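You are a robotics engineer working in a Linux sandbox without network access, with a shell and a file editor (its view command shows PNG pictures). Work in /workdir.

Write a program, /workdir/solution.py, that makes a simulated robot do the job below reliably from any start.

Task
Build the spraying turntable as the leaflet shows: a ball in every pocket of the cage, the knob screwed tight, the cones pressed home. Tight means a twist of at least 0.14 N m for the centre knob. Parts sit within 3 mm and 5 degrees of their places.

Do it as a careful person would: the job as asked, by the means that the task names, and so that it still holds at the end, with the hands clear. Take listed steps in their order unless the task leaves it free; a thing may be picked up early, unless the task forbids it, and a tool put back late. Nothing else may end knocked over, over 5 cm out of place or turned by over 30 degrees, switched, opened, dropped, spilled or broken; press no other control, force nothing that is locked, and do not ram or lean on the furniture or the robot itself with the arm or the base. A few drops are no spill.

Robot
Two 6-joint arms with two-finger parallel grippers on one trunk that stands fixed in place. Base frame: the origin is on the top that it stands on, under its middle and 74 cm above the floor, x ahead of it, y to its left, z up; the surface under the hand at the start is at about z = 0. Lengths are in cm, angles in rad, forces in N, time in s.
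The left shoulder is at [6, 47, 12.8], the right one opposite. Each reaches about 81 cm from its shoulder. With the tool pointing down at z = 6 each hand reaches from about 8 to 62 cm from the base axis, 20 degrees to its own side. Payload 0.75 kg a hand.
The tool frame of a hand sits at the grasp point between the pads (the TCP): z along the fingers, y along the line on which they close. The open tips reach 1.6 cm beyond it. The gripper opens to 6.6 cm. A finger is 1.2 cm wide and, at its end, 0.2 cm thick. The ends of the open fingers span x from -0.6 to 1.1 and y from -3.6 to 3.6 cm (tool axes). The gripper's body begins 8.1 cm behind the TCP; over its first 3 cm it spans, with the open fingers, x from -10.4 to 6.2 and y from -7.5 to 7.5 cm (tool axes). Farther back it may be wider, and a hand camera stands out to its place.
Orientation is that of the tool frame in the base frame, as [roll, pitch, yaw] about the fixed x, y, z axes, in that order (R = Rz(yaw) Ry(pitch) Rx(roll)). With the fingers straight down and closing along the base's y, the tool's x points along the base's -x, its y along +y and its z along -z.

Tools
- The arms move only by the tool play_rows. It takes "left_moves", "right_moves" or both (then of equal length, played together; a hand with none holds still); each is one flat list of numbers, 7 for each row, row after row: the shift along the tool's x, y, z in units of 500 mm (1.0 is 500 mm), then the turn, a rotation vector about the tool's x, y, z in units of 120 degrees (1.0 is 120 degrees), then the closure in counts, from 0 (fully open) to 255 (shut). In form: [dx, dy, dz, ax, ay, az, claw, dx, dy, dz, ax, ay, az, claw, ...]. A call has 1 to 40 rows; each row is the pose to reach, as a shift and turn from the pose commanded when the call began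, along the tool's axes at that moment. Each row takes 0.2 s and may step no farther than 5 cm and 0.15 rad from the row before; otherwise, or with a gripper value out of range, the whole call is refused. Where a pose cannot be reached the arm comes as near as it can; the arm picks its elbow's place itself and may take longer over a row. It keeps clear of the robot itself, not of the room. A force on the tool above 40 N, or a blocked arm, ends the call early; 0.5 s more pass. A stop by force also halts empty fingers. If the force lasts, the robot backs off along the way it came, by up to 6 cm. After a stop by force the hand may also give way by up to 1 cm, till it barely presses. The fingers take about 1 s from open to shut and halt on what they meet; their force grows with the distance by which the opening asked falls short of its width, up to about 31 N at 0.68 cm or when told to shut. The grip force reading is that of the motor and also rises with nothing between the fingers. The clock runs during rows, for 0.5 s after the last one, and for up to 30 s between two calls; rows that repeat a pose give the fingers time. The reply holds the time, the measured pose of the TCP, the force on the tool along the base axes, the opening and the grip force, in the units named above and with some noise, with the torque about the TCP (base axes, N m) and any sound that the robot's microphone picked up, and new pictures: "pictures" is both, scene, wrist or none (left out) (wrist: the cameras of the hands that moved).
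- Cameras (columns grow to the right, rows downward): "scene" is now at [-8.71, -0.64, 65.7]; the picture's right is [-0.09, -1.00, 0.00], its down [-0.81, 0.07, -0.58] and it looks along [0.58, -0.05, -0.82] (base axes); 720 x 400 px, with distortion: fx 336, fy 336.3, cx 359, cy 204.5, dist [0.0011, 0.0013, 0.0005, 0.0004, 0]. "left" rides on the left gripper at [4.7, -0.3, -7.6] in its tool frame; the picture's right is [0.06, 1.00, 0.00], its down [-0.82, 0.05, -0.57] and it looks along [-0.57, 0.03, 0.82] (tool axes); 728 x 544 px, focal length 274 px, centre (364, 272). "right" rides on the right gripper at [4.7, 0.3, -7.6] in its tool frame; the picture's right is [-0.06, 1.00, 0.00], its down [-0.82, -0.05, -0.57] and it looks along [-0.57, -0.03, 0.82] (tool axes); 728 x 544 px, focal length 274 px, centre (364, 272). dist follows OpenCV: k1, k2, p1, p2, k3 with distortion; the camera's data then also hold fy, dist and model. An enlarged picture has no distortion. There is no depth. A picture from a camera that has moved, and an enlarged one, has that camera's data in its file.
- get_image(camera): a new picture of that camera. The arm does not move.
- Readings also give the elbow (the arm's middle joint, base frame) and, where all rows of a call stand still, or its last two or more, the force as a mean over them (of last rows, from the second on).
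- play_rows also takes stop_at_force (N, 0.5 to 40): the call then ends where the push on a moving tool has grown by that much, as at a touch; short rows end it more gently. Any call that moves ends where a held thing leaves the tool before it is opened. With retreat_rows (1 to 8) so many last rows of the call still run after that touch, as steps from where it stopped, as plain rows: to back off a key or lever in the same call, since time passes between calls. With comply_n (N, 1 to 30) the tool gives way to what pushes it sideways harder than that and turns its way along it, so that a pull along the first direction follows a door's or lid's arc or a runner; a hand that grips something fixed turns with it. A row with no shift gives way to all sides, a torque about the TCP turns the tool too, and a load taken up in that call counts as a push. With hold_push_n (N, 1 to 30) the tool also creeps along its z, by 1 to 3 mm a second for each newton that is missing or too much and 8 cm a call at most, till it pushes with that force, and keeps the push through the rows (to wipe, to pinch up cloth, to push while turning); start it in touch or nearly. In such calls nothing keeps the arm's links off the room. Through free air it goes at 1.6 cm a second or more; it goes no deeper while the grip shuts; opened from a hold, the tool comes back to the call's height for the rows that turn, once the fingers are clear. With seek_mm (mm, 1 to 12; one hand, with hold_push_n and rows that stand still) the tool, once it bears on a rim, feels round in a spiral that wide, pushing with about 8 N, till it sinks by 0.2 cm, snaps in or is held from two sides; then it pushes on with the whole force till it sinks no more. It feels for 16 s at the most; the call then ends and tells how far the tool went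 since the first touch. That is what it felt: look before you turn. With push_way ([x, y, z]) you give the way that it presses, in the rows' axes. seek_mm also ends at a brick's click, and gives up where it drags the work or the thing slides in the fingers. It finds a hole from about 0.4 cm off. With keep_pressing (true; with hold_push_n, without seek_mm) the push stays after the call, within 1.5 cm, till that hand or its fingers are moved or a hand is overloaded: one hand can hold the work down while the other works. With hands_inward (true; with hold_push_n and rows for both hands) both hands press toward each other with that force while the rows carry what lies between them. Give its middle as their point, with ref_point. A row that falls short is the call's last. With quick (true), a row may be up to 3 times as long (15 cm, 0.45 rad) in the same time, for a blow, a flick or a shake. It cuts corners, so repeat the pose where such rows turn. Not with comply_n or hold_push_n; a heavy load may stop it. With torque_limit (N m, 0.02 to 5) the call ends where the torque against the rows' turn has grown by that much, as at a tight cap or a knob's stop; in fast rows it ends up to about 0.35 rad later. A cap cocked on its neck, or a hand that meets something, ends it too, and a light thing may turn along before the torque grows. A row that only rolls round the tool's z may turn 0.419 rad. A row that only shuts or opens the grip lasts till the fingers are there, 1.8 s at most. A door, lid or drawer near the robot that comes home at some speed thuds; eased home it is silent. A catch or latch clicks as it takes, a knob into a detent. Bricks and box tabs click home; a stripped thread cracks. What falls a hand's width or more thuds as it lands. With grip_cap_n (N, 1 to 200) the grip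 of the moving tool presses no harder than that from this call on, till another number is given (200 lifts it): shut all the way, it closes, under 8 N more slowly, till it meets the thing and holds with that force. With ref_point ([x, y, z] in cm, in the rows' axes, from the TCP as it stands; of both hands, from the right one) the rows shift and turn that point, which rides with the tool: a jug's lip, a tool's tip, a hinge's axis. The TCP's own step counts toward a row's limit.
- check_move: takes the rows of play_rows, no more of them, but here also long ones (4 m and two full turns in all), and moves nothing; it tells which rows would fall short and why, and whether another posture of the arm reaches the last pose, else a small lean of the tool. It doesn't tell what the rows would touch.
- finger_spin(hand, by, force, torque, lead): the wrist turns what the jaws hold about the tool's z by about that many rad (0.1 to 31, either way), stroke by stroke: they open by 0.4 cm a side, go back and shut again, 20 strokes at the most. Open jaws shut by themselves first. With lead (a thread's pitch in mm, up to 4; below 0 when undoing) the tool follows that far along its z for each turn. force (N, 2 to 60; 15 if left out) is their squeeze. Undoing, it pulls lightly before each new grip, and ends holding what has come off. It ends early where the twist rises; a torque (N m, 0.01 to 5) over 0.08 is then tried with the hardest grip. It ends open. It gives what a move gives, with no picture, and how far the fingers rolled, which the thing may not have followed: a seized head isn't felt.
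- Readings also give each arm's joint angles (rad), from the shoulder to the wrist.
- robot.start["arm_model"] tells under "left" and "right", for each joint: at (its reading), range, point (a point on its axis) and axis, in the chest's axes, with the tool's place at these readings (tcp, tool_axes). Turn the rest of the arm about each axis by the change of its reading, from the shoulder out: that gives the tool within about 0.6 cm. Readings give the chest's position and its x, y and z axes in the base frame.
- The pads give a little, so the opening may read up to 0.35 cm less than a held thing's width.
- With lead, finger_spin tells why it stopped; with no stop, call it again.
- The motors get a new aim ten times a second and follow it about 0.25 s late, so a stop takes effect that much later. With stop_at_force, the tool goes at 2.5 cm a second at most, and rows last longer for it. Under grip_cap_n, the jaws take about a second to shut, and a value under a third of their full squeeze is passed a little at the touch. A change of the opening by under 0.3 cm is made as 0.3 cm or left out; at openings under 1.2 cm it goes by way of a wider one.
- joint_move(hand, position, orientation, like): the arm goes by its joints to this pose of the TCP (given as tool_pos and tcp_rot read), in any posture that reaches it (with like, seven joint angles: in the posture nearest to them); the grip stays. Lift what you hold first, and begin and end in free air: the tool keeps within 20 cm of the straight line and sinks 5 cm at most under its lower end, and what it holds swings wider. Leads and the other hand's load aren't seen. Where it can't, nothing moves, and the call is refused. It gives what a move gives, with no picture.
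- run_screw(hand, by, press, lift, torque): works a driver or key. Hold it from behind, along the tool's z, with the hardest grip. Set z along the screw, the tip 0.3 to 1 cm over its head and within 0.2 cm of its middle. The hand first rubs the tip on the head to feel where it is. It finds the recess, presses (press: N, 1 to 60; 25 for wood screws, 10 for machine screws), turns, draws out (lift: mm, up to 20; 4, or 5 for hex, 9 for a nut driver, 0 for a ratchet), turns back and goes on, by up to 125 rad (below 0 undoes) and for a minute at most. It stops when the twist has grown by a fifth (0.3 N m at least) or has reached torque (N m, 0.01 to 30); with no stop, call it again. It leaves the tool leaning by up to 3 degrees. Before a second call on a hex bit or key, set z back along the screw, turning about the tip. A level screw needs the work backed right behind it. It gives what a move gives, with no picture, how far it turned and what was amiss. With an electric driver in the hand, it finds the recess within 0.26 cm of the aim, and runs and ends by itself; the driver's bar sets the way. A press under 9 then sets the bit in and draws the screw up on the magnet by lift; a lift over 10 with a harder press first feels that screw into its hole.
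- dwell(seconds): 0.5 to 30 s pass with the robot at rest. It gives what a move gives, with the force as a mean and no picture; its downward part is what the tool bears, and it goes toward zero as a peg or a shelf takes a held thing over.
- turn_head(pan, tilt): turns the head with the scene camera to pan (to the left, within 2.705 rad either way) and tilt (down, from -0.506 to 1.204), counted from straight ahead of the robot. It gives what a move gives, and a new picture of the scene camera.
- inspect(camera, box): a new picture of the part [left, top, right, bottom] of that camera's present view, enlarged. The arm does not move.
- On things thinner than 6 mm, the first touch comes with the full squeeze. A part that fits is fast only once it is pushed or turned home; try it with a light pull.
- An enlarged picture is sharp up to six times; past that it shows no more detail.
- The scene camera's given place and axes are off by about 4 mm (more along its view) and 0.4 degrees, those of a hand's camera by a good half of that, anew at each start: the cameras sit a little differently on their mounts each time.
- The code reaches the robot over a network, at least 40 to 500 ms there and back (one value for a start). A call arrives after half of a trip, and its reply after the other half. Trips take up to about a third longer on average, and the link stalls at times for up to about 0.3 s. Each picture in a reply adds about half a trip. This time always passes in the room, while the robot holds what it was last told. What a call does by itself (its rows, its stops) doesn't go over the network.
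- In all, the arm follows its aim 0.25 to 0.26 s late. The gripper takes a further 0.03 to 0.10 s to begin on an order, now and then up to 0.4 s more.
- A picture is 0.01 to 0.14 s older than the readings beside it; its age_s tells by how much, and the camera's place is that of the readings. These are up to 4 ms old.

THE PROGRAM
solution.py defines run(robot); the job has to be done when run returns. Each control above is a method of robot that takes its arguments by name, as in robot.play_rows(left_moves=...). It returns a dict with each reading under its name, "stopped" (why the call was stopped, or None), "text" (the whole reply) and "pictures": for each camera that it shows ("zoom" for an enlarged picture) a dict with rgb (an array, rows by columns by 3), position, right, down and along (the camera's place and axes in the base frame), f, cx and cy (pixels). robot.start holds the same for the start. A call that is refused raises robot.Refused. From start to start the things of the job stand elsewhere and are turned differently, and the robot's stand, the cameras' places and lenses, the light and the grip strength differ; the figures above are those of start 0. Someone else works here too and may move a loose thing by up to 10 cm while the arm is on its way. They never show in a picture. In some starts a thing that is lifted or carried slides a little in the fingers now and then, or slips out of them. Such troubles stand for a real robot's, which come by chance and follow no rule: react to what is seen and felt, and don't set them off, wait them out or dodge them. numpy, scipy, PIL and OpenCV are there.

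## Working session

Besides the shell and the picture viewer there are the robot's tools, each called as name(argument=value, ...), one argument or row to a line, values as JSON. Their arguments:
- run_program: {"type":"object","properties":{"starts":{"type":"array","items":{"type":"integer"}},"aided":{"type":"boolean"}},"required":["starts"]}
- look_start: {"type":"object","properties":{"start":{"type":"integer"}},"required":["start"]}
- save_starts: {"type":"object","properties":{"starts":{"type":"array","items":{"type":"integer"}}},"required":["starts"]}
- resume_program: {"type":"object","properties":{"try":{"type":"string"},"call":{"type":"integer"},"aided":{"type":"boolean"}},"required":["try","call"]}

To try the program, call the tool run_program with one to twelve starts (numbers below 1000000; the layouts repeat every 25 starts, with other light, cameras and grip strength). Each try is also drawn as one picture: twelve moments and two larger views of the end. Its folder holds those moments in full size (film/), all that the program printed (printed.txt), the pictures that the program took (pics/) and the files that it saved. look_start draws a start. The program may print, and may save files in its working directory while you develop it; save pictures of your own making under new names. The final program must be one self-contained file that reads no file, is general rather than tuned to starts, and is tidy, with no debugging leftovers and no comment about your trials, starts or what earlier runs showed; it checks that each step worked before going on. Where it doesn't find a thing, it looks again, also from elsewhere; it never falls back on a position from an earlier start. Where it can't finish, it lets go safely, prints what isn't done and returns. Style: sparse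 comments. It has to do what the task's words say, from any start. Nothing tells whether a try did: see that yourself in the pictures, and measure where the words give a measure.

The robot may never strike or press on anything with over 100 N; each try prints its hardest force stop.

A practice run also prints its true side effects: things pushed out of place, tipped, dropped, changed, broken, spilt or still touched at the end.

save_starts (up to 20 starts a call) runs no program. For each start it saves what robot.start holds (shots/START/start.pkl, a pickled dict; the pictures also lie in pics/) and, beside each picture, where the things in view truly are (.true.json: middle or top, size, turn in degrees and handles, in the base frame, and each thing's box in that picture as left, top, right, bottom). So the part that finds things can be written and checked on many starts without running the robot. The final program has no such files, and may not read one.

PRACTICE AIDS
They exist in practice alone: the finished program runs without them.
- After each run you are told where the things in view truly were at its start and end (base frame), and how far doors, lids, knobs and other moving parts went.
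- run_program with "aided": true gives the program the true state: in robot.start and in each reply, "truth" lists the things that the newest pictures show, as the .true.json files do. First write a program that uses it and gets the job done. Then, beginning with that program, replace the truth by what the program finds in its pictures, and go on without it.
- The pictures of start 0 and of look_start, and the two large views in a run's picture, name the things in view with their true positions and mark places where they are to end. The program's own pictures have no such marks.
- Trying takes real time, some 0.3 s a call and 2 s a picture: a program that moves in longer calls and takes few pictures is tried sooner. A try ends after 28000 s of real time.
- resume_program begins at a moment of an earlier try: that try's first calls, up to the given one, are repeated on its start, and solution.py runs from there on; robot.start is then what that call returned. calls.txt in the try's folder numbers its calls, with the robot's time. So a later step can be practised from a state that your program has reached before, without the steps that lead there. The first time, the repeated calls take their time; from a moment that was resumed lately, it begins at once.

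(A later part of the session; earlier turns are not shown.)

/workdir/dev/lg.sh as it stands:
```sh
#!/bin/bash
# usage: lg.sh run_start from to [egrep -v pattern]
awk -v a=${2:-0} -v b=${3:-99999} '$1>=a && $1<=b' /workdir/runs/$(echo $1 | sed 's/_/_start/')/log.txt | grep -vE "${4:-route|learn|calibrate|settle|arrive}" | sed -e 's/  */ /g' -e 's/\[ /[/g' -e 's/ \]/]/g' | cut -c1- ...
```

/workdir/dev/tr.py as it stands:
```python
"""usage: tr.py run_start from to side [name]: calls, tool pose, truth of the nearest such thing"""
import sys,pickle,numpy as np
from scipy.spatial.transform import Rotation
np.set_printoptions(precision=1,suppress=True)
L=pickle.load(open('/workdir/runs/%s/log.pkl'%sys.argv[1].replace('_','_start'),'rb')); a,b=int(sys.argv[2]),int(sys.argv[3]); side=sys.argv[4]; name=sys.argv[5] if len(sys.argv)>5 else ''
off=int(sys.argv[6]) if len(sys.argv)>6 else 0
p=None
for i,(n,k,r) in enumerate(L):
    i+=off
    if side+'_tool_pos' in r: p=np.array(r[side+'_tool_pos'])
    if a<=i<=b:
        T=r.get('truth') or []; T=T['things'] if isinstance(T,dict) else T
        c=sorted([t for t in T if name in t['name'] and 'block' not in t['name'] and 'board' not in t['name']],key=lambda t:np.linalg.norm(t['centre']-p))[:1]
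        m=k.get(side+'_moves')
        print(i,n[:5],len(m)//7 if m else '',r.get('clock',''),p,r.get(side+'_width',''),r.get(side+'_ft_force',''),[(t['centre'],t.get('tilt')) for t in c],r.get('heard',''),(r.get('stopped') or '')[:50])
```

run_program(
  starts=[0,1,4,10,13,14,16,17,18,19,20,22],
  aided=true,
)

```text
start 0: the program ran to its end; ended at 795 s after 535 calls; force stops 0; side effects: none; picture: runs/034_start0/film.png
truly, at the start (base frame, cm): ball cage middle [22.1, 23.1, 1.2], turned 130.0 degrees; turntable platter middle [25.8, -29.8, 1.4], turned 83.0 degrees; steel ball middle [40.2, 4.9, 1.3], turned 44.0 degrees; steel ball middle [41.1, 21.3, 2.5], turned 71.0 degrees; steel ball middle [44.5, -4.5, 1.3], turned -66.0 degrees; steel ball middle [45.7, 5.4, 1.3], turned 63.0 degrees; steel ball middle [50.5, 25.4, 1.3], turned -48.0 degrees; steel ball middle [38.9, 33.7, 1.3], turned -18.0 degrees; steel ball middle [45.3, -10.1, 1.3], turned 172.0 degrees; steel ball middle [39.2, 15.8, 2.5], turned 9.0 degrees; centre knob middle [40.9, -15.4, 0.9], turned -12.0 degrees; paint cone middle [54.1, -30.3, 1.3], turned -144.0 degrees; paint cone middle [29.6, -45.7, 1.3], turned 162.0 degrees; paint cone middle [40.5, -9.7, 1.3], turned -180.0 degrees; paint cone middle [54.5, -39.3, 1.1], turned 110.0 degrees; ball board middle [42.5, 18.0, 0.6], turned -90.0 degrees
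truly, at the end (base frame, cm): ball cage middle [27.0, -6.0, 2.6], turned -164.0 degrees; turntable platter middle [27.0, -6.0, 5.3], turned 61.0 degrees; steel ball middle [29.9, -0.3, 2.7], turned 42.0 degrees; steel ball middle [21.4, -2.9, 2.7], turned 57.0 degrees; steel ball middle [32.6, -8.9, 2.7], turned -91.0 degrees; steel ball middle [33.1, -4.1, 2.7], turned -45.0 degrees; steel ball middle [20.9, -7.6, 2.7], turned -20.0 degrees; steel ball middle [28.8, -12.2, 2.7], turned 159.0 degrees; centre knob middle [27.0, -6.0, 7.6], turned -162.0 degrees; paint cone middle [25.1, 0.4, 7.6], turned 138.0 degrees; paint cone middle [29.0, -12.5, 7.6], turned -29.0 degrees; paint cone middle [20.5, -7.9, 7.6], turned 83.0 degrees; paint cone middle [33.5, -4.1, 7.6], turned -12.0 degrees; copper knob middle [39.0, 48.3, 2.2], turned 90.0 degrees; copper knob middle [39.0, 52.8, 2.2], turned 90.0 degrees; copper knob middle [39.0, 57.3, 2.2], turned 90.0 degrees
Setback: the cone is not where it was
The turntable is built.

start 1: the program ran to its end; ended at 841 s after 553 calls; force stops 0; side effects: none; picture: runs/034_start1/film.png
truly, at the start (base frame, cm): ball cage middle [15.9, 12.2, 1.2], turned 82.0 degrees; turntable platter middle [27.9, -47.5, 1.4], turned 64.0 degrees; steel ball middle [49.2, 3.9, 2.5], turned -21.0 degrees; steel ball middle [50.8, 14.1, 2.5], turned -16.0 degrees; steel ball middle [48.7, -12.2, 1.3], turned 82.0 degrees; steel ball middle [59.5, 21.7, 1.3], turned 3.0 degrees; steel ball middle [35.1, 9.2, 1.3], turned -1.0 degrees; steel ball middle [33.5, 21.6, 1.3], turned -166.0 degrees; steel ball middle [31.9, 3.6, 1.3], turned -33.0 degrees; steel ball middle [31.8, 16.9, 1.3], turned 115.0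 degrees; centre knob middle [62.4, -37.3, 0.9], turned -119.0 degrees; paint cone middle [44.5, 0.4, 1.3], turned 1.0 degrees; paint cone middle [50.6, -3.2, 1.3], turned 99.0 degrees; paint cone middle [45.4, -21.9, 1.3], turned 71.0 degrees; paint cone middle [49.2, -52.6, 1.1], turned 55.0 degrees; turntable base middle [32.0, -11.0, 3.8], turned -90.0 degrees
truly, at the end (base frame, cm): turntable platter middle [32.0, -11.0, 5.3], turned 75.0 degrees; centre knob middle [32.0, -11.0, 7.6], turned 127.0 degrees; paint cone middle [28.6, -5.1, 7.6], turned 80.0 degrees; paint cone middle [35.4, -16.8, 7.6], turned 118.0 degrees; paint cone middle [37.9, -7.5, 7.6], turned -59.0 degrees; paint cone middle [26.1, -14.4, 7.6], turned -42.0 degrees; copper knob middle [44.0, 52.3, 2.2], turned 90.0 degrees; copper knob middle [44.0, 47.8, 2.2], turned 90.0 degrees; black mini drawer middle [30.1, 46.6, 2.2], turned -95.0 degrees; copper knob middle [44.0, 56.8, 2.2], turned 90.0 degrees; copper knob middle [44.0, 43.3, 2.2], turned 90.0 degrees; white mini drawer middle [30.2, 58.2, 2.2], turned -88.0 degrees; knob block middle [44.0, 50.0, 0.8], turned -90.0 degrees; chest frame middle [33.6, 74.0, 5.8], turned -90.0 degrees; cone block middle [48.0, -36.0, 0.8], turned -90.0 degrees; drawer chest leaflet middle [63.8, 74.0, 13.3], turned -90.0 degrees
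Setback: the cone is not where it was
The turntable is built.

start 4: the program ran to its end; ended at 1018 s after 585 calls; force stops 0; side effects: none; picture: runs/034_start4/film.png
truly, at the start (base frame, cm): ball cage middle [18.0, 12.3, 1.2], turned -175.0 degrees; turntable platter middle [27.1, -49.4, 1.4], turned -11.0 degrees; steel ball middle [48.4, 20.4, 1.3], turned -73.0 degrees; steel ball middle [33.0, 8.8, 1.3], turned 2.0 degrees; steel ball middle [44.2, 26.6, 1.3], turned -4.0 degrees; steel ball middle [22.7, 0.4, 1.3], turned -91.0 degrees; steel ball middle [44.9, -12.6, 1.3], turned 173.0 degrees; steel ball middle [39.3, 5.4, 2.2], turned 28.0 degrees; steel ball middle [30.3, 24.7, 1.3], turned 90.0 degrees; steel ball middle [50.1, 12.9, 1.3], turned 87.0 degrees; centre knob middle [40.4, -6.8, 0.9], turned 66.0 degrees; paint cone middle [44.0, -26.9, 1.3], turned -177.0 degrees; paint cone middle [41.3, -19.3, 1.3], turned 87.0 degrees; paint cone middle [51.6, -41.4, 1.3], turned -24.0 degrees; paint cone middle [19.9, -29.8, 1.1], turned 32.0 degrees; ball board middle [41.5, 7.8, 0.6], turned -88.0 degrees
truly, at the end (base frame, cm): turntable platter middle [27.0, -16.0, 5.3], turned 25.0 degrees; steel ball middle [26.7, -22.5, 2.7], turned -119.0 degrees; centre knob middle [27.0, -16.0, 7.6], turned -106.0 degrees; paint cone middle [24.7, -22.4, 7.6], turned -25.0 degrees; paint cone middle [29.3, -9.6, 7.6], turned -40.0 degrees; paint cone middle [20.6, -13.6, 7.6], turned -165.0 degrees; paint cone middle [33.4, -18.3, 7.6], turned -31.0 degrees; copper knob middle [39.0, 51.8, 2.2], turned 90.0 degrees; copper knob middle [39.0, 47.3, 2.2], turned 90.0 degrees; copper knob middle [39.0, 42.8, 2.2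], turned 90.0 degrees; copper knob middle [39.0, 38.3, 2.2], turned 90.0 degrees; knob block middle [39.0, 45.0, 0.8], turned -90.0 degrees; chest frame middle [28.6, 69.0, 5.8], turned -90.0 degrees; white mini drawer middle [25.2, 53.2, 2.2], turned -88.0 degrees; black mini drawer middle [25.1, 41.6, 2.2], turned -95.0 degrees; cone block middle [43.0, -41.0, 0.8], turned -90.0 degrees
Setback: the cone is not where it was
The turntable is built.

start 10: the program ran to its end; ended at 815 s after 504 calls; force stops 0; side effects: none; picture: runs/034_start10/film.png
truly, at the start (base frame, cm): ball cage middle [25.5, 25.8, 1.2], turned -6.0 degrees; turntable platter middle [19.7, -23.7, 1.4], turned -99.0 degrees; steel ball middle [58.8, 23.8, 1.3], turned -46.0 degrees; steel ball middle [54.3, 28.9, 1.3], turned -45.0 degrees; steel ball middle [49.4, 41.0, 1.3], turned 157.0 degrees; steel ball middle [64.1, 25.0, 1.3], turned 50.0 degrees; steel ball middle [41.2, 36.6, 1.3], turned -137.0 degrees; steel ball middle [46.7, 26.2, 2.5], turned 148.0 degrees; steel ball middle [43.8, 18.3, 2.5], turned 13.0 degrees; steel ball middle [48.3, 9.5, 1.3], turned -10.0 degrees; centre knob middle [46.8, 3.0, 0.9], turned -74.0 degrees; paint cone middle [36.1, -24.6, 1.3], turned -17.0 degrees; paint cone middle [46.6, -20.2, 3.3], turned -102.0 degrees; paint cone middle [37.0, -46.5, 1.3], turned 176.0 degrees; paint cone middle [55.6, -27.6, 1.3], turned -160.0 degrees; turntable base middle [32.0, -1.0, 3.8], turned -90.0 degrees
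truly, at the end (base frame, cm): ball cage middle [32.0, -1.0, 2.6], turned -91.0 degrees; turntable platter middle [32.0, -1.0, 5.3], turned -164.0 degrees; centre knob middle [32.0, -1.0, 7.6], turned -174.0 degrees; paint cone middle [35.3, 5.0, 7.6], turned 168.0 degrees; paint cone middle [38.0, -4.2, 7.6], turned -99.0 degrees; paint cone middle [26.0, 2.3, 7.6], turned -123.0 degrees; paint cone middle [28.8, -6.9, 7.6], turned 152.0 degrees; copper knob middle [44.0, 53.3, 2.2], turned 90.0 degrees; copper knob middle [44.0, 57.8, 2.2], turned 90.0 degrees; black mini drawer middle [30.1, 56.6, 2.2], turned -95.0 degrees; copper knob middle [44.0, 62.3, 2.2], turned 90.0 degrees; knob block middle [44.0, 60.0, 0.8], turned -90.0 degrees; copper knob middle [44.0, 66.8, 2.2], turned 90.0 degrees; white mini drawer middle [30.2, 68.2, 2.2], turned -88.0 degrees; cone block middle [46.0, -22.7, 0.8], turned -102.0 degrees; chest frame middle [33.6, 84.0, 5.8], turned -90.0 degrees
The turntable is built.

start 13: the program ran to its end; ended at 929 s after 508 calls; force stops 0; side effects: none; picture: runs/034_start13/film.png
truly, at the start (base frame, cm): ball cage middle [22.1, 25.0, 1.2], turned 177.0 degrees; turntable platter middle [23.9, -30.7, 1.4], turned -170.0 degrees; steel ball middle [45.0, 15.3, 2.5], turned -166.0 degrees; steel ball middle [44.6, 42.0, 1.3], turned -43.0 degrees; steel ball middle [37.6, 27.8, 1.3], turned -102.0 degrees; steel ball middle [46.0, 36.8, 1.3], turned 138.0 degrees; steel ball middle [61.3, 25.9, 1.3], turned 32.0 degrees; steel ball middle [36.5, 35.4, 1.3], turned 47.0 degrees; steel ball middle [53.9, 38.2, 1.3], turned 116.0 degrees; steel ball middle [44.9, -10.8, 1.3], turned -173.0 degrees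; centre knob middle [48.9, -1.8, 0.9], turned -71.0 degrees; paint cone middle [41.0, -21.4, 1.3], turned 107.0 degrees; paint cone middle [61.3, -29.6, 1.3], turned 80.0 degrees; paint cone middle [40.0, -34.0, 1.3], turned 160.0 degrees; paint cone middle [56.1, -37.1, 1.1], turned 151.0 degrees; turntable base middle [32.0, -1.0, 3.8], turned -90.0 degrees
truly, at the end (base frame, cm): ball cage middle [32.0, -1.0, 2.6], turned -127.0 degrees; turntable platter middle [32.0, -1.0, 5.3], turned -81.0 degrees; steel ball middle [35.8, 4.1, 2.7], turned 168.0 degrees; steel ball middle [26.8, 2.8, 2.7], turned -50.0 degrees; steel ball middle [25.6, -1.9, 2.7], turned -94.0 degrees; steel ball middle [33.0, -7.3, 2.7], turned 10.0 degrees; steel ball middle [28.1, -6.1, 2.7], turned 69.0 degrees; steel ball middle [38.5, -0.1, 2.7], turned 108.0 degrees; centre knob middle [32.0, -1.0, 7.6], turned -44.0 degrees; paint cone middle [37.5, -5.0, 7.6], turned -21.0 degrees; paint cone middle [36.0, 4.5, 7.6], turned -41.0 degrees; paint cone middle [28.1, -6.5, 7.6], turned -19.0 degrees; paint cone middle [26.5, 3.0, 7.6], turned -139.0 degrees; copper knob middle [44.0, 53.3, 2.2], turned 90.0 degrees; copper knob middle [44.0, 57.8, 2.2], turned 90.0 degrees; black mini drawer middle [30.2, 56.6, 2.2], turned -95.0 degrees
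The turntable is built.

start 14: the program ran to its end; ended at 930 s after 598 calls; force stops 0; side effects: none; picture: runs/034_start14/film.png
truly, at the start (base frame, cm): ball cage middle [25.4, 18.3, 1.2], turned -83.0 degrees; turntable platter middle [27.5, -43.4, 1.4], turned -69.0 degrees; steel ball middle [35.2, 18.2, 1.3], turned 139.0 degrees; steel ball middle [56.6, 13.9, 1.3], turned -99.0 degrees; steel ball middle [47.6, 4.7, 2.5], turned 22.0 degrees; steel ball middle [41.6, 32.5, 1.3], turned -148.0 degrees; steel ball middle [59.1, 23.7, 1.3], turned -13.0 degrees; steel ball middle [51.9, 19.4, 2.5], turned 45.0 degrees; steel ball middle [41.4, 37.5, 1.3], turned 169.0 degrees; steel ball middle [37.0, 3.2, 1.3], turned -2.0 degrees; centre knob middle [49.9, -3.1, 0.9], turned -148.0 degrees; paint cone middle [55.0, -40.9, 1.3], turned -134.0 degrees; paint cone middle [21.5, -26.7, 1.3], turned -87.0 degrees; paint cone middle [48.5, -12.1, 1.1], turned -31.0 degrees; paint cone middle [43.9, -53.9, 1.1], turned -92.0 degrees; turntable base middle [32.0, -11.0, 3.8], turned -90.0 degrees
truly, at the end (base frame, cm): ball cage middle [32.0, -11.0, 2.6], turned -59.0 degrees; turntable platter middle [32.0, -11.0, 5.3], turned -61.0 degrees; steel ball middle [35.3, -16.5, 2.7], turned -108.0 degrees; steel ball middle [33.5, -4.8, 2.7], turned 32.0 degrees; centre knob middle [32.0, -11.0, 7.6], turned -99.0 degrees; paint cone middle [33.8, -4.4, 7.6], turned 133.0 degrees; paint cone middle [25.5, -9.1, 7.6], turned 122.0 degrees; paint cone middle [38.6, -12.8, 7.6], turned -108.0 degrees; paint cone middle [30.2, -17.5, 7.6], turned -163.0 degrees; copper knob middle [44.0, 47.8, 2.2], turned 90.0 degrees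; copper knob middle [44.0, 52.3, 2.2], turned 90.0 degrees; black mini drawer middle [30.1, 46.6, 2.2], turned -95.0 degrees; copper knob middle [44.0, 43.3, 2.2], turned 90.0 degrees; copper knob middle [44.0, 56.8, 2.2], turned 90.0 degrees; white mini drawer middle [30.2, 58.2, 2.2], turned -88.0 degrees; knob block middle [44.0, 50.0, 0.8], turned -90.0 degrees
The turntable is built.

start 16: the program ran to its end; ended at 180 s after 89 calls; force stops 0; side effects: none; picture: runs/034_start16/film.png
truly, at the start (base frame, cm): ball cage middle [13.4, 18.1, 1.2], turned 48.0 degrees; turntable platter middle [31.7, -36.6, 1.4], turned -180.0 degrees; steel ball middle [18.7, -0.5, 1.3], turned -11.0 degrees; steel ball middle [32.0, 19.8, 1.3], turned 6.0 degrees; steel ball middle [55.2, 17.4, 1.3], turned -2.0 degrees; steel ball middle [49.2, -9.5, 1.3], turned -84.0 degrees; steel ball middle [47.0, 32.6, 1.3], turned -37.0 degrees; steel ball middle [46.4, -1.6, 1.3], turned -82.0 degrees; steel ball middle [45.6, -14.4, 1.3], turned 71.0 degrees; steel ball middle [32.5, 13.5, 1.3], turned 31.0 degrees; centre knob middle [46.0, -19.5, 0.9], turned 90.0 degrees; paint cone middle [55.6, -36.5, 1.3], turned -176.0 degrees; paint cone middle [50.9, -20.6, 1.3], turned -14.0 degrees; turntable base middle [32.0, -11.0, 3.8], turned -90.0 degrees; ball board middle [47.5, 13.0, 0.6], turned -90.0 degrees; turntable leaflet middle [63.9, -11.0, 13.3], turned -90.0 degrees
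truly, at the end (base frame, cm): ball cage middle [19.2, 26.1, 1.2], turned 120.0 degrees; turntable platter middle [31.7, -36.6, 1.4], turned -180.0 degrees; steel ball middle [18.7, -0.5, 1.3], turned -11.0 degrees; steel ball middle [32.0, 19.8, 1.3], turned 6.0 degrees; steel ball middle [55.2, 17.4, 1.3], turned -2.0 degrees; steel ball middle [49.2, -9.5, 1.3], turned -84.0 degrees; steel ball middle [47.0, 32.6, 1.3], turned -37.0 degrees; steel ball middle [46.4, -1.6, 1.3], turned -82.0 degrees; steel ball middle [45.6, -14.4, 1.3], turned 71.0 degrees; steel ball middle [32.5, 13.5, 1.3], turned 31.0 degrees; centre knob middle [46.0, -19.5, 0.9], turned 90.0 degrees; paint cone middle [55.6, -36.5, 1.3], turned -176.0 degrees; paint cone middle [50.9, -20.6, 1.3], turned -14.0 degrees; paint cone middle [55.6, -44.4, 1.3], turned 90.0 degrees; paint cone middle [43.4, -53.4, 1.1], turned -14.0 degrees; copper knob middle [44.0, 52.3, 2.2], turned 90.0 degrees
Setback: a pose is out of reach
Setback: a pose is out of reach
Setback: a pose is out of reach
Setback: a pose is out of reach
Setback: a pose is out of reach
Not done: the cage on the base, a ball in every pocket, the platter on the balls, the knob screwed tight, the cones pressed home

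start 17: the program ran to its end; ended at 539 s after 311 calls; force stops 0; side effects: none; picture: runs/034_start17/film.png
truly, at the start (base frame, cm): ball cage middle [18.4, 25.0, 1.2], turned 139.0 degrees; turntable platter middle [22.3, -25.9, 1.4], turned 79.0 degrees; steel ball middle [48.1, 36.8, 1.3], turned 44.0 degrees; steel ball middle [49.8, 20.7, 2.2], turned 104.0 degrees; steel ball middle [58.7, 26.8, 1.3], turned 40.0 degrees; steel ball middle [36.0, 15.7, 1.3], turned -87.0 degrees; steel ball middle [26.9, 20.6, 1.3], turned 176.0 degrees; steel ball middle [34.2, 28.4, 1.3], turned 1.0 degrees; steel ball middle [47.0, 27.2, 2.5], turned -66.0 degrees; steel ball middle [56.7, 36.6, 1.3], turned -4.0 degrees; centre knob middle [60.4, -27.9, 0.9], turned 109.0 degrees; paint cone middle [46.1, -3.9, 1.3], turned -34.0 degrees; paint cone middle [48.3, 2.2, 1.3], turned -7.0 degrees; paint cone middle [40.6, -43.5, 1.3], turned 102.0 degrees; paint cone middle [40.0, -31.8, 1.1], turned -6.0 degrees; turntable base middle [32.0, -1.0, 3.8], turned -90.0 degrees
truly, at the end (base frame, cm): ball cage middle [32.0, -1.0, 2.6], turned -151.0 degrees; turntable platter middle [32.0, -1.0, 5.3], turned 25.0 degrees; centre knob middle [60.4, -27.9, 0.9], turned 109.0 degrees; paint cone middle [46.1, -3.9, 1.3], turned -34.0 degrees; paint cone middle [48.3, 2.2, 1.3], turned -7.0 degrees; paint cone middle [40.6, -43.5, 1.3], turned 102.0 degrees; paint cone middle [40.0, -31.8, 1.1], turned -6.0 degrees; copper knob middle [44.0, 53.3, 2.2], turned 90.0 degrees; copper knob middle [44.0, 57.8, 2.2], turned 90.0 degrees; black mini drawer middle [30.1, 56.6, 2.2], turned -95.0 degrees; copper knob middle [44.0, 62.3, 2.2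], turned 90.0 degrees; knob block middle [44.0, 60.0, 0.8], turned -90.0 degrees; copper knob middle [44.0, 66.8, 2.2], turned 90.0 degrees; white mini drawer middle [30.2, 68.2, 2.2], turned -88.0 degrees; cone block middle [48.0, -26.0, 0.8], turned -90.0 degrees; chest frame middle [33.6, 84.0, 5.8], turned -90.0 degrees
Setback: the knob is not where it was
Setback: the knob is not where it was
Setback: the knob is not where it was
Setback: the knob is not where it was
Setback: no loose knob is to be found
Not done: the knob screwed tight, the cones pressed home

start 18: the program ran to its end; ended at 772 s after 511 calls; force stops 0; side effects: none; picture: runs/034_start18/film.png
truly, at the start (base frame, cm): ball cage middle [24.0, 9.5, 1.2], turned -92.0 degrees; turntable platter middle [28.3, -48.9, 1.4], turned -35.0 degrees; steel ball middle [32.8, 23.8, 1.3], turned -166.0 degrees; steel ball middle [55.7, 26.8, 1.3], turned 129.0 degrees; steel ball middle [63.1, 21.8, 1.3], turned 98.0 degrees; steel ball middle [48.0, 5.4, 2.5], turned 7.0 degrees; steel ball middle [59.9, 15.1, 1.3], turned -53.0 degrees; steel ball middle [37.7, 21.5, 1.3], turned 85.0 degrees; steel ball middle [51.8, 20.8, 2.5], turned 138.0 degrees; steel ball middle [37.3, 3.3, 1.3], turned 121.0 degrees; centre knob middle [51.2, -50.4, 0.9], turned 117.0 degrees; paint cone middle [48.9, -2.1, 1.3], turned -148.0 degrees; paint cone middle [62.2, -47.7, 1.3], turned 125.0 degrees; paint cone middle [42.0, -30.2, 1.3], turned -172.0 degrees; paint cone middle [45.9, -55.5, 1.1], turned 0.0 degrees; turntable base middle [32.0, -11.0, 3.8], turned -90.0 degrees
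truly, at the end (base frame, cm): turntable platter middle [32.0, -11.0, 5.3], turned -21.0 degrees; steel ball middle [34.4, -17.0, 2.7], turned -163.0 degrees; centre knob middle [32.0, -11.0, 7.6], turned -39.0 degrees; paint cone middle [38.3, -8.2, 7.6], turned -37.0 degrees; paint cone middle [25.8, -13.7, 7.6], turned 25.0 degrees; paint cone middle [34.7, -17.2, 7.6], turned 7.0 degrees; paint cone middle [29.3, -4.7, 7.6], turned 143.0 degrees; copper knob middle [44.0, 47.8, 2.2], turned 90.0 degrees; copper knob middle [44.0, 52.3, 2.2], turned 90.0 degrees; black mini drawer middle [30.2, 46.6, 2.2], turned -95.0 degrees; copper knob middle [44.0, 43.3, 2.2], turned 90.0 degrees; copper knob middle [44.0, 56.8, 2.2], turned 90.0 degrees; white mini drawer middle [30.2, 58.2, 2.2], turned -88.0 degrees; knob block middle [44.0, 50.0, 0.8], turned -90.0 degrees; chest frame middle [33.7, 74.0, 5.8], turned -90.0 degrees; cone block middle [48.0, -36.0, 0.8], turned -90.0 degrees
The turntable is built.

start 19: the program ran to its end; ended at 875 s after 566 calls; force stops 0; side effects: none; picture: runs/034_start19/film.png
truly, at the start (base frame, cm): ball cage middle [22.7, 22.2, 1.2], turned -167.0 degrees; turntable platter middle [20.1, -28.1, 1.4], turned 169.0 degrees; steel ball middle [62.1, 28.3, 1.3], turned 36.0 degrees; steel ball middle [41.4, 23.6, 2.5], turned -39.0 degrees; steel ball middle [52.9, 37.5, 1.3], turned -30.0 degrees; steel ball middle [38.2, 43.6, 1.3], turned -126.0 degrees; steel ball middle [47.4, 37.3, 1.3], turned -67.0 degrees; steel ball middle [46.2, 20.9, 2.2], turned 99.0 degrees; steel ball middle [40.3, -17.1, 1.3], turned 45.0 degrees; steel ball middle [48.1, -7.8, 1.3], turned 33.0 degrees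; centre knob middle [47.3, 5.8, 0.9], turned 144.0 degrees; paint cone middle [64.6, -35.2, 1.3], turned -133.0 degrees; paint cone middle [39.7, -29.9, 1.3], turned -91.0 degrees; paint cone middle [43.5, -41.2, 1.3], turned 137.0 degrees; paint cone middle [54.6, -31.1, 1.1], turned -179.0 degrees; turntable base middle [32.0, -1.0, 3.8], turned -90.0 degrees
truly, at the end (base frame, cm): ball cage middle [32.0, -1.0, 2.6], turned 122.0 degrees; turntable platter middle [32.0, -1.0, 5.3], turned 108.0 degrees; centre knob middle [32.0, -1.0, 7.6], turned 12.0 degrees; paint cone middle [28.9, -7.1, 7.6], turned 123.0 degrees; paint cone middle [25.9, 2.1, 7.6], turned 153.0 degrees; paint cone middle [38.0, -4.1, 7.6], turned -28.0 degrees; paint cone middle [35.1, 5.0, 7.6], turned 132.0 degrees; copper knob middle [44.0, 53.3, 2.2], turned 90.0 degrees; copper knob middle [44.0, 57.8, 2.2], turned 90.0 degrees; black mini drawer middle [30.1, 56.6, 2.2], turned -95.0 degrees; copper knob middle [44.0, 62.3, 2.2], turned 90.0 degrees; knob block middle [44.0, 60.0, 0.8], turned -90.0 degrees; copper knob middle [44.0, 66.8, 2.2], turned 90.0 degrees; white mini drawer middle [30.2, 68.2, 2.2], turned -88.0 degrees; cone block middle [48.0, -26.0, 0.8], turned -90.0 degrees; ball board middle [43.6, 22.8, 0.6], turned -81.0 degrees
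The turntable is built.

start 20: the program ran to its end; ended at 829 s after 520 calls; force stops 0; side effects: none; picture: runs/034_start20/film.png
truly, at the start (base frame, cm): ball cage middle [20.3, 29.0, 1.2], turned -135.0 degrees; turntable platter middle [18.6, -26.3, 1.4], turned -66.0 degrees; steel ball middle [52.6, 40.1, 1.3], turned 133.0 degrees; steel ball middle [35.3, 19.7, 1.3], turned -61.0 degrees; steel ball middle [55.2, 24.1, 1.3], turned -18.0 degrees; steel ball middle [46.7, 20.2, 2.5], turned -178.0 degrees; steel ball middle [48.8, 15.2, 2.5], turned -146.0 degrees; steel ball middle [60.4, 35.3, 1.3], turned 77.0 degrees; steel ball middle [49.8, -5.1, 1.3], turned 0.0 degrees; steel ball middle [41.0, 37.5, 1.3], turned -33.0 degrees; centre knob middle [45.7, -12.2, 0.9], turned 132.0 degrees; paint cone middle [38.8, -27.4, 1.3], turned 173.0 degrees; paint cone middle [40.8, -20.1, 1.3], turned -102.0 degrees; turntable base middle [32.0, -1.0, 3.8], turned -90.0 degrees; ball board middle [46.9, 20.1, 0.6], turned -92.0 degrees; turntable leaflet middle [63.9, -1.0, 13.3], turned -90.0 degrees
truly, at the end (base frame, cm): ball cage middle [32.0, -1.0, 2.6], turned -75.0 degrees; turntable platter middle [32.0, -1.0, 5.3], turned -135.0 degrees; steel ball middle [26.5, 2.3, 2.7], turned -65.0 degrees; steel ball middle [33.7, -7.2, 2.7], turned -137.0 degrees; steel ball middle [35.3, 4.5, 2.7], turned 164.0 degrees; steel ball middle [28.8, -6.7, 2.7], turned 105.0 degrees; steel ball middle [38.2, 0.5, 2.7], turned 84.0 degrees; steel ball middle [37.6, -4.3, 2.7], turned 20.0 degrees; steel ball middle [25.8, -2.6, 2.7], turned -49.0 degrees; centre knob middle [32.0, -1.0, 7.6], turned -64.0 degrees; paint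 cone middle [32.0, -7.8, 7.6], turned 7.0 degrees; paint cone middle [25.2, -1.0, 7.6], turned 136.0 degrees; paint cone middle [38.8, -1.1, 7.6], turned -45.0 degrees; paint cone middle [32.0, 5.8, 7.6], turned 152.0 degrees; copper knob middle [44.0, 53.3, 2.2], turned 90.0 degrees; copper knob middle [44.0, 57.8, 2.2], turned 90.0 degrees
The turntable is built.

start 22: the program ran to its end; ended at 1299 s after 774 calls; force stops 0; side effects: none; picture: runs/034_start22/film.png
truly, at the start (base frame, cm): ball cage middle [20.1, 24.6, 1.2], turned -2.0 degrees; turntable platter middle [20.5, -24.9, 1.4], turned 95.0 degrees; steel ball middle [47.7, 40.4, 1.3], turned -144.0 degrees; steel ball middle [22.3, 39.8, 1.3], turned 162.0 degrees; steel ball middle [44.4, -4.0, 1.3], turned 178.0 degrees; steel ball middle [49.8, 20.7, 2.2], turned -165.0 degrees; steel ball middle [57.8, 24.6, 1.3], turned 136.0 degrees; steel ball middle [66.8, 25.3, 1.3], turned 167.0 degrees; steel ball middle [32.7, 30.9, 1.3], turned -94.0 degrees; steel ball middle [59.1, 35.7, 1.3], turned 69.0 degrees; centre knob middle [47.6, 9.1, 0.9], turned -115.0 degrees; paint cone middle [36.7, -23.6, 1.3], turned -166.0 degrees; paint cone middle [47.1, 2.4, 1.3], turned -39.0 degrees; paint cone middle [56.0, -28.1, 1.1], turned 127.0 degrees; turntable base middle [32.0, -1.0, 3.8], turned -90.0 degrees; ball board middle [47.5, 23.0, 0.6], turned -90.0 degrees
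truly, at the end (base frame, cm): ball cage middle [32.0, -0.9, 2.6], turned -72.0 degrees; turntable platter middle [32.0, -1.0, 5.3], turned 171.0 degrees; centre knob middle [32.0, -1.0, 7.6], turned 39.0 degrees; paint cone middle [36.0, -6.5, 7.6], turned -101.0 degrees; paint cone middle [26.5, -5.0, 7.6], turned 7.0 degrees; paint cone middle [37.4, 3.0, 7.6], turned -132.0 degrees; paint cone middle [28.0, 4.5, 7.6], turned 179.0 degrees; copper knob middle [44.0, 53.3, 2.2], turned 90.0 degrees; copper knob middle [44.0, 57.8, 2.2], turned 90.0 degrees; black mini drawer middle [30.2, 56.6, 2.2], turned -95.0 degrees; copper knob middle [44.0, 62.3, 2.2], turned 90.0 degrees; knob block middle [44.0, 60.0, 0.8], turned -90.0 degrees; copper knob middle [44.0, 66.8, 2.2], turned 90.0 degrees; white mini drawer middle [30.2, 68.2, 2.2], turned -88.0 degrees; cone block middle [48.0, -26.0, 0.8], turned -90.0 degrees; chest frame middle [33.7, 84.0, 5.8], turned -90.0 degrees
Setback: the left arm stopped in row 10 (left hand): the held thing left the tool; the commanded pose is now the measured one
Setback: the cone does not go into its socket
The turntable is built.
```

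```bash
cd /workdir; python3 dev/sumr.py 034 | grep -vE "last seats" | cut -c1-175
```

```text
== 034_start0 535 end real 901.21
   103 ball down [-1.46 1.05 -5.87]
   119 ball down [-1.66 1.84 -3.33]
   377 plan cone 8.44 right [ 56.04 -41.39 2.15] lean 1.10 False
   395 aim [0.58 0.81 0.74 0.86 0.58 1. ] hand [ 0.44 -0.15 0.3 0.28 -0.17 0.04] stack [-0.09 0.08 0.24 -0.1 -0.08 -0.01] grip [ 0.19 0.2 0.04 -0.07 3.12 -0.14]
   428 cone seen 0.40 [ 0.07 -0.12 -0.82] [ 1. -0.01 0. ] [ 0.92 -0.06 -0.38]
   428 SETBACK the cone is not where it was 
   452 cone seen 1.00 [ 0.61 -0.87 0.02] [-0.87 -0.5 0. ] [-0.87 -0.5 0. ]
   492 plan cone 11.40 right [ 56.92 -28.53 1.3 ] lean 0.70 False
   aims 18 running 0.06 0.01 0.09 -0.03 0.04 0.11 | twist 0.11 0.20 0.19 0.18 0.21 0.24 0.24 0.36 | snaps 18 15 15 18
== 034_start1 553 end real 888.91
   122 aim [0.45 0.78 0.93] hand [ 0.21 -0. 0.32 -0.01 -0.02 -0.09] stack [ 0.11 0.09 -0.21 -0.05 0.03 -0.04] grip [-2.55 -0.19 -0.52 -0. 0. -0. ]
   164 carry 9.07 1 [ 0.34 -0.34 -0.88]
   170 ball down [-0.62 1.26 -4.44]
   174 ball seen 0.4783765 0.29 [ 1.66 -0.05 0. ]
   176 ball seen 0.5159751 0.57 [-1.44 -0.15 0. ]
   197 aim [0.51 0.58 0.91] hand [-0.05 0.08 -0.03 0.01 0.18 -0.21] stack [ 0.14 0.05 -0.29 0.01 0.1 0.77] grip [-1.67 -0.08 -2.84 0. -0. 0. ]
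   444 cone seen 0.98 [-1.24 1.53 0.81] [-0.88 -0.29 -0.38] [-1. 0. 0.]
   500 plan cone 12.76 right [50.71 -6.04 1.3 ] lean 1.57 [23.91 4.9 1.3 ]
   503 cone seen 0.00 [-0.22 -1.45 -0. ] [-0.14 0.99 0. ] [-0.14 0.99 0. ]
   503 SETBACK the cone is not where it was 
   522 aim [0.81 0.77 0.48 0.59 0.62 0.3 0.39 1. 1. 0.86] hand [ 0.41 0.48 -0.19 -0.01 0.04 0.04] stack [-0.1 0.11 0.22 -0.02 -0.04 0.02] grip [ 1.86 -0.25 -3.17 0.09 -1.66 -0
   aims 18 running -0.00 0.02 0.09 0.03 0.02 0.03 | twist 0.06 0.14 0.19 0.18 0.14 0.17 0.23 0.17 0.27 0.24 0.40 | snaps 15 15 12 18
== 034_start10 504 end real 859.51
   155 ball seen 0.49747673 0.51 [-0.82 -0.24 0. ]
   460 cone seen 1.00 [-0.96 -1.72 -0.06] [ 0.87 -0.5 0. ] [ 0.87 -0.5 0. ]
   aims 15 running 0.06 0.08 0.01 0.03 -0.02 0.06 | twist 0.05 0.15 0.22 0.20 0.23 0.30 0.27 | snaps 18 12 12 21
== 034_start13 508 end real 908.61
   52 aim [0. 0.74 0.22 0.37] hand [-0.54 -0.38 -0.19 -0.04 0.06 0.02] stack [-0.04 0.01 0.05 0.01 -0.01 0. ] grip [-1.98 0.2 0.71 -0.04 0.31 0.1 ]
   90 ball seen 0.46877238 0.46 [-0.32 -0.11 0. ]
   97 aim [0.63 0.87 0.93] hand [-0.89 -0.52 -0.21 -0.01 0.18 -0.14] stack [ 0.02 -0.01 -0.04 -0.01 0.08 -0.05] grip [-3.43 0.27 0.42 -0. -0. -0. ]
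   aims 15 running 0.04 0.09 0.03 0.02 0.01 0.04 | twist 0.10 0.19 0.14 0.23 0.26 0.28 0.25 0.29 0.30 | snaps 15 12 18 12
== 034_start14 598 end real 1000.27
   134 ball down [-1.65 1.6 -2.95]
   169 plan ball 8.90 left [41.66 37.82 1.25] lean 0.00 False
   175 carry 8.96 0 [ 0.59 -0.34 -0.73]
   561 cone seen 0.98 [1.35 0.68 0.81] [ 0.7 -0.61 -0.38] [ 0.87 -0.5 0. ]
   561 plan cone 8.32 right [21.45 7.78 2.11] lean 1.10 False
   aims 22 running 0.07 0.05 0.03 -0.02 0.03 0.02 | twist 0.13 0.21 0.11 0.22 0.23 0.23 0.24 0.23 0.26 0.22 0.29 0.37 | snaps 12 15 18 12
== 034_start16 89 end real 160.62
   49 SETBACK a pose is out of reach 
   59 SETBACK a pose is out of reach 
   67 SETBACK a pose is out of reach 
   75 SETBACK a pose is out of reach 
   83 SETBACK a pose is out of reach 
   aims 0 running  | twist  | snaps 
== 034_start17 311 end real 438.29
   88 ball down [-1.39 1.15 -3.11]
   102 ball down [-2.11 1.8 -2.8 ]
   169 ball down [-2.33 1.28 -3.62]
   228 knob seen 0.26 [ 0.37 -0.56 -0. ] [0. 0. 1.] [0. 0. 1.]
   228 SETBACK the knob is not where it was 
   240 knob seen 0.27 [ 0.36 -0.24 -0. ] [0. 0. 1.] [0. 0. 1.]
   240 SETBACK the knob is not where it was 
   250 plan knob 12.98 right [ 60.52 -27.32 0. ] lean 0.30 [16. -8. 0.]
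   252 knob seen 0.36 [ 0.42 -0.24 0. ] [0. 0. 1.] [0. 0. 1.]
   252 SETBACK the knob is not where it was 
   262 plan knob 18.98 right [ 60.54 -27.32 0. ] lean 0.30 [16. -8. 0.]
   264 knob seen 0.29 [ 0.29 -0.3 -0. ] [0. 0. 1.] [0. 0. 1.]
   264 SETBACK the knob is not where it was 
   276 search knob left 45.18 -0.74 [array([ 60.55, -27.33, 0. ])]
   279 search knob right 52 -25 [array([ 60.55, -27.33, 0. ])]
   281 search knob right 33 -25 [array([ 60.55, -27.33, 0. ])]
   283 search knob right 16 -25 [array([ 60.55, -27.33, 0. ])]
   286 search knob left 52 22 [array([ 60.55, -27.33, 0. ])]
   288 search knob left 33 22 [array([ 60.55, -27.33, 0. ])]
   290 search knob left 16 22 [array([ 60.55, -27.33, 0. ])]
   293 search knob right 52 -55 [array([ 60.55, -27.33, 0. ])]
   295 search knob right 33 -55 [array([ 60.55, -27.33, 0. ])]
   297 search knob right 16 -55 [array([ 60.55, -27.33, 0. ])]
   300 search knob left 52 42 [array([ 60.55, -27.33, 0. ])]
   302 search knob left 33 42 [array([ 60.55, -27.33, 0. ])]
   304 search knob left 16 42 [array([ 60.55, -27.33, 0. ])]
   306 search knob left 52 0 [array([ 60.55, -27.33, 0. ])]
   308 search knob left 33 0 [array([ 60.55, -27.33, 0. ])]
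   310 search knob left 16 0 [array([ 60.55, -27.33, 0. ])]
   310 SETBACK no loose knob is to be found 
   aims 10 running  | twist  | snaps 
== 034_start18 511 end real 862.35
   79 aim [0.35 0.67 0.85] hand [-0.42 0.32 0.95 0.06 0.2 -0.03] stack [ 0.04 -0.03 -0.09 0. 0.01 -0.02] grip [ 2.21 0.08 -2.58 -0. -0. -0. ]
   81 ball down [-0.13 1.33 -2.98]
   94 ball down [-0.53 1.62 -3.78]
   156 ball down [-0.76 0.41 -2.64]
   167 carry 13.98 1 [ 0.37 -0.3 -0.88]
   174 ball down [ 0.03 1.74 -3.36]
   200 aim [0.46 0.6 0.93] hand [-0.54 -0.01 -0.01 0.07 0.15 -0.01] stack [ 0.08 -0.03 -0.22 0.09 0.01 -0.53] grip [-2.7 0.02 -0.6 0. -0. 0. ]
   aims 16 running 0.07 0.04 0.01 0.00 0.02 0.05 | twist 0.11 0.14 0.20 0.16 0.26 0.24 0.29 0.31 | snaps 12 18 18 18
== 034_start19 566 end real 990.47
   520 cone seen 0.98 [ 1.12 -0.26 0.72] [ 0.41 -0.83 -0.38] [ 0.5 -0.87 0. ]
   aims 18 running 0.04 0.04 0.01 0.05 0.06 -0.01 | twist 0.17 0.14 0.18 0.23 0.26 0.25 0.18 0.17 0.24 0.24 0.24 0.25 0.11 0.28 0.27 0.29 0.38 | snaps 12 15 15 18
== 034_start20 520 end real 911.87
   173 aim [0.49 0.25 0.85] hand [ 0.02 0.8 -0.36 -0.03 -0.03 -0.2 ] stack [ 0.15 -0.27 -0.05 0.02 -0.02 0.05] grip [-0.39 -0.12 -3.65 -0. -0. -0. ]
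   aims 19 running 0.10 0.02 0.03 0.02 0.05 0.02 | twist 0.14 0.20 0.20 0.27 0.23 0.27 0.30 | snaps 15 15 15 15
== 034_start22 774 end real 1734.53
   153 ball down [ 1.38 1. -4.01]
   184 ball down [ 0.85 0.08 -2.87]
   345 SETBACK the left arm stopped in row 10 (left hand): the held thing left the tool; the commanded pose is now the measured one 
   431 aim [0.63 0.81 0.88 0.77 0.64 0.89] hand [ 0.91 0.21 0.38 -0.14 0.13 0.09] stack [-0.13 0.07 0.23 -0.1 -0.1 -0.01] grip [ 0.01 -0.28 -2.61 0.09 0.23 0.18]
   571 plan cone 18.59 left [45.09 3.76 1.3 ] lean 1.90 [ 14.9 -12.09 1.3 ]
   589 cone seen 0.92 [ 3.24 -0.52 0.77] [-0.04 -0.92 -0.38] [ 0.5 -0.87 0. ]
   625 aim [0.62 0.75 0.92 0.76 0.62 0. 0.66 0.94 0.91 1. ] hand [ 3.71 1.35 -3.18 -0.09 -0.06 -0.44] stack [-0.01 0.03 0.1 -0.11 -0.05 -0.05] grip [-0.11 0. 0.11 0.01 0.01 0.
   672 SETBACK the cone does not go into its socket 
   aims 36 running 0.06 0.02 0.05 0.04 0.01 0.03 | twist 0.11 0.08 0.05 0.16 0.18 0.22 0.23 0.26 0.21 0.26 0.26 0.25 0.11 0.28 0.37 | snaps 15 18 15 15
== 034_start4 585 end real 1057.61
   123 carry 12.24 0 [-0. 0. -1.]
   146 ball down [-2.14 1.12 -5.14]
   148 plan ball 8.82 left [44.51 26.79 1.25] lean 0.00 False
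   154 carry 8.91 0 [ 0.32 -0.6 -0.73]
   161 ball down [ 0.47 2.12 -2.96]
   165 ball seen 0.4535534 0.34 [0.08 0.13 0. ]
   185 aim [0.47 0.67 0.96] hand [ 0.19 -0.35 0.48 0.12 0.04 -0.03] stack [ 0.15 -0.25 -0.14 0.1 0.06 -0.31] grip [-2.58 0.2 -1.27 0. -0. 0. ]
   218 ball down [-0.29 0.33 2.55]
   376 cone seen 0.09 [-0.6 0.31 0. ] [-0.92 0.39 0. ] [-1. -0.04 0. ]
   376 SETBACK the cone is not where it was 
   388 cone seen 0.99 [ 0.56 -0.42 -0.9 ] [0.05 1. 0. ] [ 0.34 0.86 -0.38]
   402 cone seen 0.99 [-0.48 -0.74 -0.06] [-0.87 0.5 0. ] [-0.87 0.5 0. ]
   533 plan cone 12.17 right [ 49.32 -40.29 1.3 ] lean 0.90 False
   539 route right [ 20.06 -14.15 9.48] 28.54 [ 1.59 -0.05 2.4 -1.35 0.8 2.06]
   aims 16 running 0.03 0.03 0.13 0.01 0.05 0.07 | twist 0.09 0.23 0.29 0.16 0.29 0.29 | snaps 10 15 15 18
```

```bash
cd /workdir && W=170 dev/lg.sh 034_16 38 70 "learn|watch|disc"; python3 dev/tr.py 034_16 40 56 left cage | cut -c1-130; ls runs/034_start17/seen | grep take | tail -5
```

```text
38 calibrate right 0.92 0.00 [-0.94 -1. -0.18 0.19 0.3 0.1] [0.94 1.03 1.02]
38 route right [35.53 -31.1 12.6] 0.00 [0.65 0.33 1.6 -0.26 1.78 2.72]
39 arrive right [1.53 -5.64 -8.73 2.42 0.2 3.39] [-1. 1. -1. 1. 1. 1.] [0. 17.49 11.8 34.56 29.92 0.] None [0. -0.65 -0.35 -0.09 0.22 -0.]
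40 calibrate right 0.94 0.00 [0.13 0.15 -0.15 0.17 0.14 0.01] [0.94 1.03 1.02]
40 route right [31.7 -43.39 12.66] 0.00 [-0.24 -0.21 2.26 0.53 1.3 2.66]
41 arrive right [4.54 7.16 2.14 -2.86 -3.93 1.95] [-1. -1. 1. 1. -1. -1.] [0. 18.6 13.49 34.11 30.04 -0.] None [0. -0.47 -0.48 0.17 0.09 0.]
42 calibrate right 0.91 0.00 [0.17 -0.22 0.15 -0.15 -0.01 -0.1] [0.94 1.03 1.02]
42 ===== the cage on the base clock 97.40 real 71.60
42 plan cage 2.76 left [14.2 17.94 0.] lean 0.25 False
42 route right [36. -45. 34.] 0.00 [0.09 -0.14 1.35 -0.03 1.94 0.05]
43 arrive right [0.93 -7.32 -7.98 0.95 2.41 -3.66] [1. 1. -1. -1. 1. -1.] [0. 17.65 12.98 33.18 29.12 0.] None [0. -0.6 -0.56 -0.01 0.01 0.]
43 route left [14.58 16.75 8.11] 0.00 [1.31 0.13 1.92 0.03 1.33 0.03]
44 arrive left [2.09 -3.35 2.17 -2.18 -4.67 3.64] [1. 1. 1. 1. -1. 1.] [0. 16.92 19.43 35.38 23.85 0.] None [0. -0.63 -0.44 0.01 0.1 -0.]
45 cage seen 0.81 [0.01 -0.04 0.02] [-0. 0. 1.] [0. 0. 1.]
48 grip 3.91 [-0.1 0.04 2.67]
49 carry 0.08 0 [0.17 -0.17 -0.97]
49 SETBACK a pose is out of reach 
49 ===== round clock 116.30 real 83.26
50 route left [36. 50. 32.] 0.00 [-0.1 -0.19 1.46 -0.01 1.86 -0.12]
51 arrive left [-2.58 4.93 -2.73 5.73 2.91 -0.64] [-1. -1. -1. -1. 1. -1.] [0. 17.31 19.12 35.33 22.74 0.] cage [0. -0.58 -0.58 -0.01 -0. -0.]
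59 survey [32.68 -11.25 0.] {'cage': array([], dtype=float64), 'platter': array([[32.22, -36.85, 0.]]), 'ball': array([[49.95, -9.89, 1.25], [47.2 , -1.99, 1.25], [32.75,
59 ===== the cage on the base clock 124.20 real 108.21
59 carry 0.08 0 [0.17 -0.17 -0.97]
59 SETBACK a pose is out of reach 
59 ===== round clock 124.20 real 108.25
67 survey [32.68 -11.25 0.] {'cage': array([], dtype=float64), 'platter': array([[32.22, -36.85, 0.]]), 'ball': array([[49.95, -9.89, 1.25], [47.2 , -1.99, 1.25], [32.75,
67 ===== the cage on the base clock 137.80 real 127.57
67 carry 0.08 0 [0.17 -0.17 -0.97]
67 SETBACK a pose is out of reach 
67 ===== round clock 137.80 real 127.59
40 get_i   [35.  50.3 31.9]   [([13.4, 18.1, 1.2], 0)]  
41 play_  97.4 [35.  50.3 31.9] 6.59 [-0.3, 0.1, -1.4] [([13.4, 18.1, 1.2], 0)]  
42 get_i   [35.  50.3 31.9]   [([13.4, 18.1, 1.2], 0)]  
43 play_  104.3 [35.  50.3 31.9] 6.59 [-1.4, 0.6, 0.9] [([13.4, 18.1, 1.2], 0)]  
44 play_ 16 108.4 [13.7 16.4  8.5] 5.6 [0.9, -1.7, 4.2] [([13.4, 18.1, 1.2], 0)]  
45 get_i   [13.7 16.4  8.5]   [([13.4, 18.1, 1.2], 0)]  
46 play_ 4 110.8 [13.4 16.8  4.2] 5.6 [0.6, -1.4, 4.1] [([13.4, 18.1, 1.2], 0)]  
47 play_ 3 112.3 [13.3 16.8  3. ] 5.6 [0.9, -1.3, 5.0] [([13.4, 18.1, 1.2], 0)]  
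48 play_ 1 114.4 [13.3 16.8  2.9] 3.91 [0.4, -1.8, 8.0] [([13.4, 18.1, 1.2], 0)]  
49 play_ 5 116.3 [13.3 17.   6.4] 3.91 [-0.8, -0.2, -7.6] [([13.3, 18.2, 4.7], 0)]  
50 play_ 8 118.8 [13.4 17.4 12.9] 3.91 [-0.3, -0.7, -6.9] [([13.4, 18.4, 11.1], 0)]  
51 play_ 15 122.8 [34.8 50.2 32.2] 3.91 [0.8, 0.3, -6.9] [([34.7, 50.3, 30.6], 14)]  
52 turn_  124.2 [34.7 50.2 32.3] 3.91 [1.1, -0.5, -6.5] [([34.7, 50.3, 30.7], 15)]  
53 inspe   [34.7 50.2 32.3]   [([34.7, 50.3, 30.7], 15)]  
54 inspe   [34.7 50.2 32.3]   [([34.7, 50.3, 30.7], 15)]  
55 inspe   [34.7 50.2 32.3]   [([34.7, 50.3, 30.8], 15)]  
56 inspe   [34.7 50.2 32.3]   [([34.7, 50.3, 30.8], 15)]  
198_8_take.jpg
228_3_take.jpg
240_6_take.jpg
252_9_take.jpg
264_2_take.jpg
```

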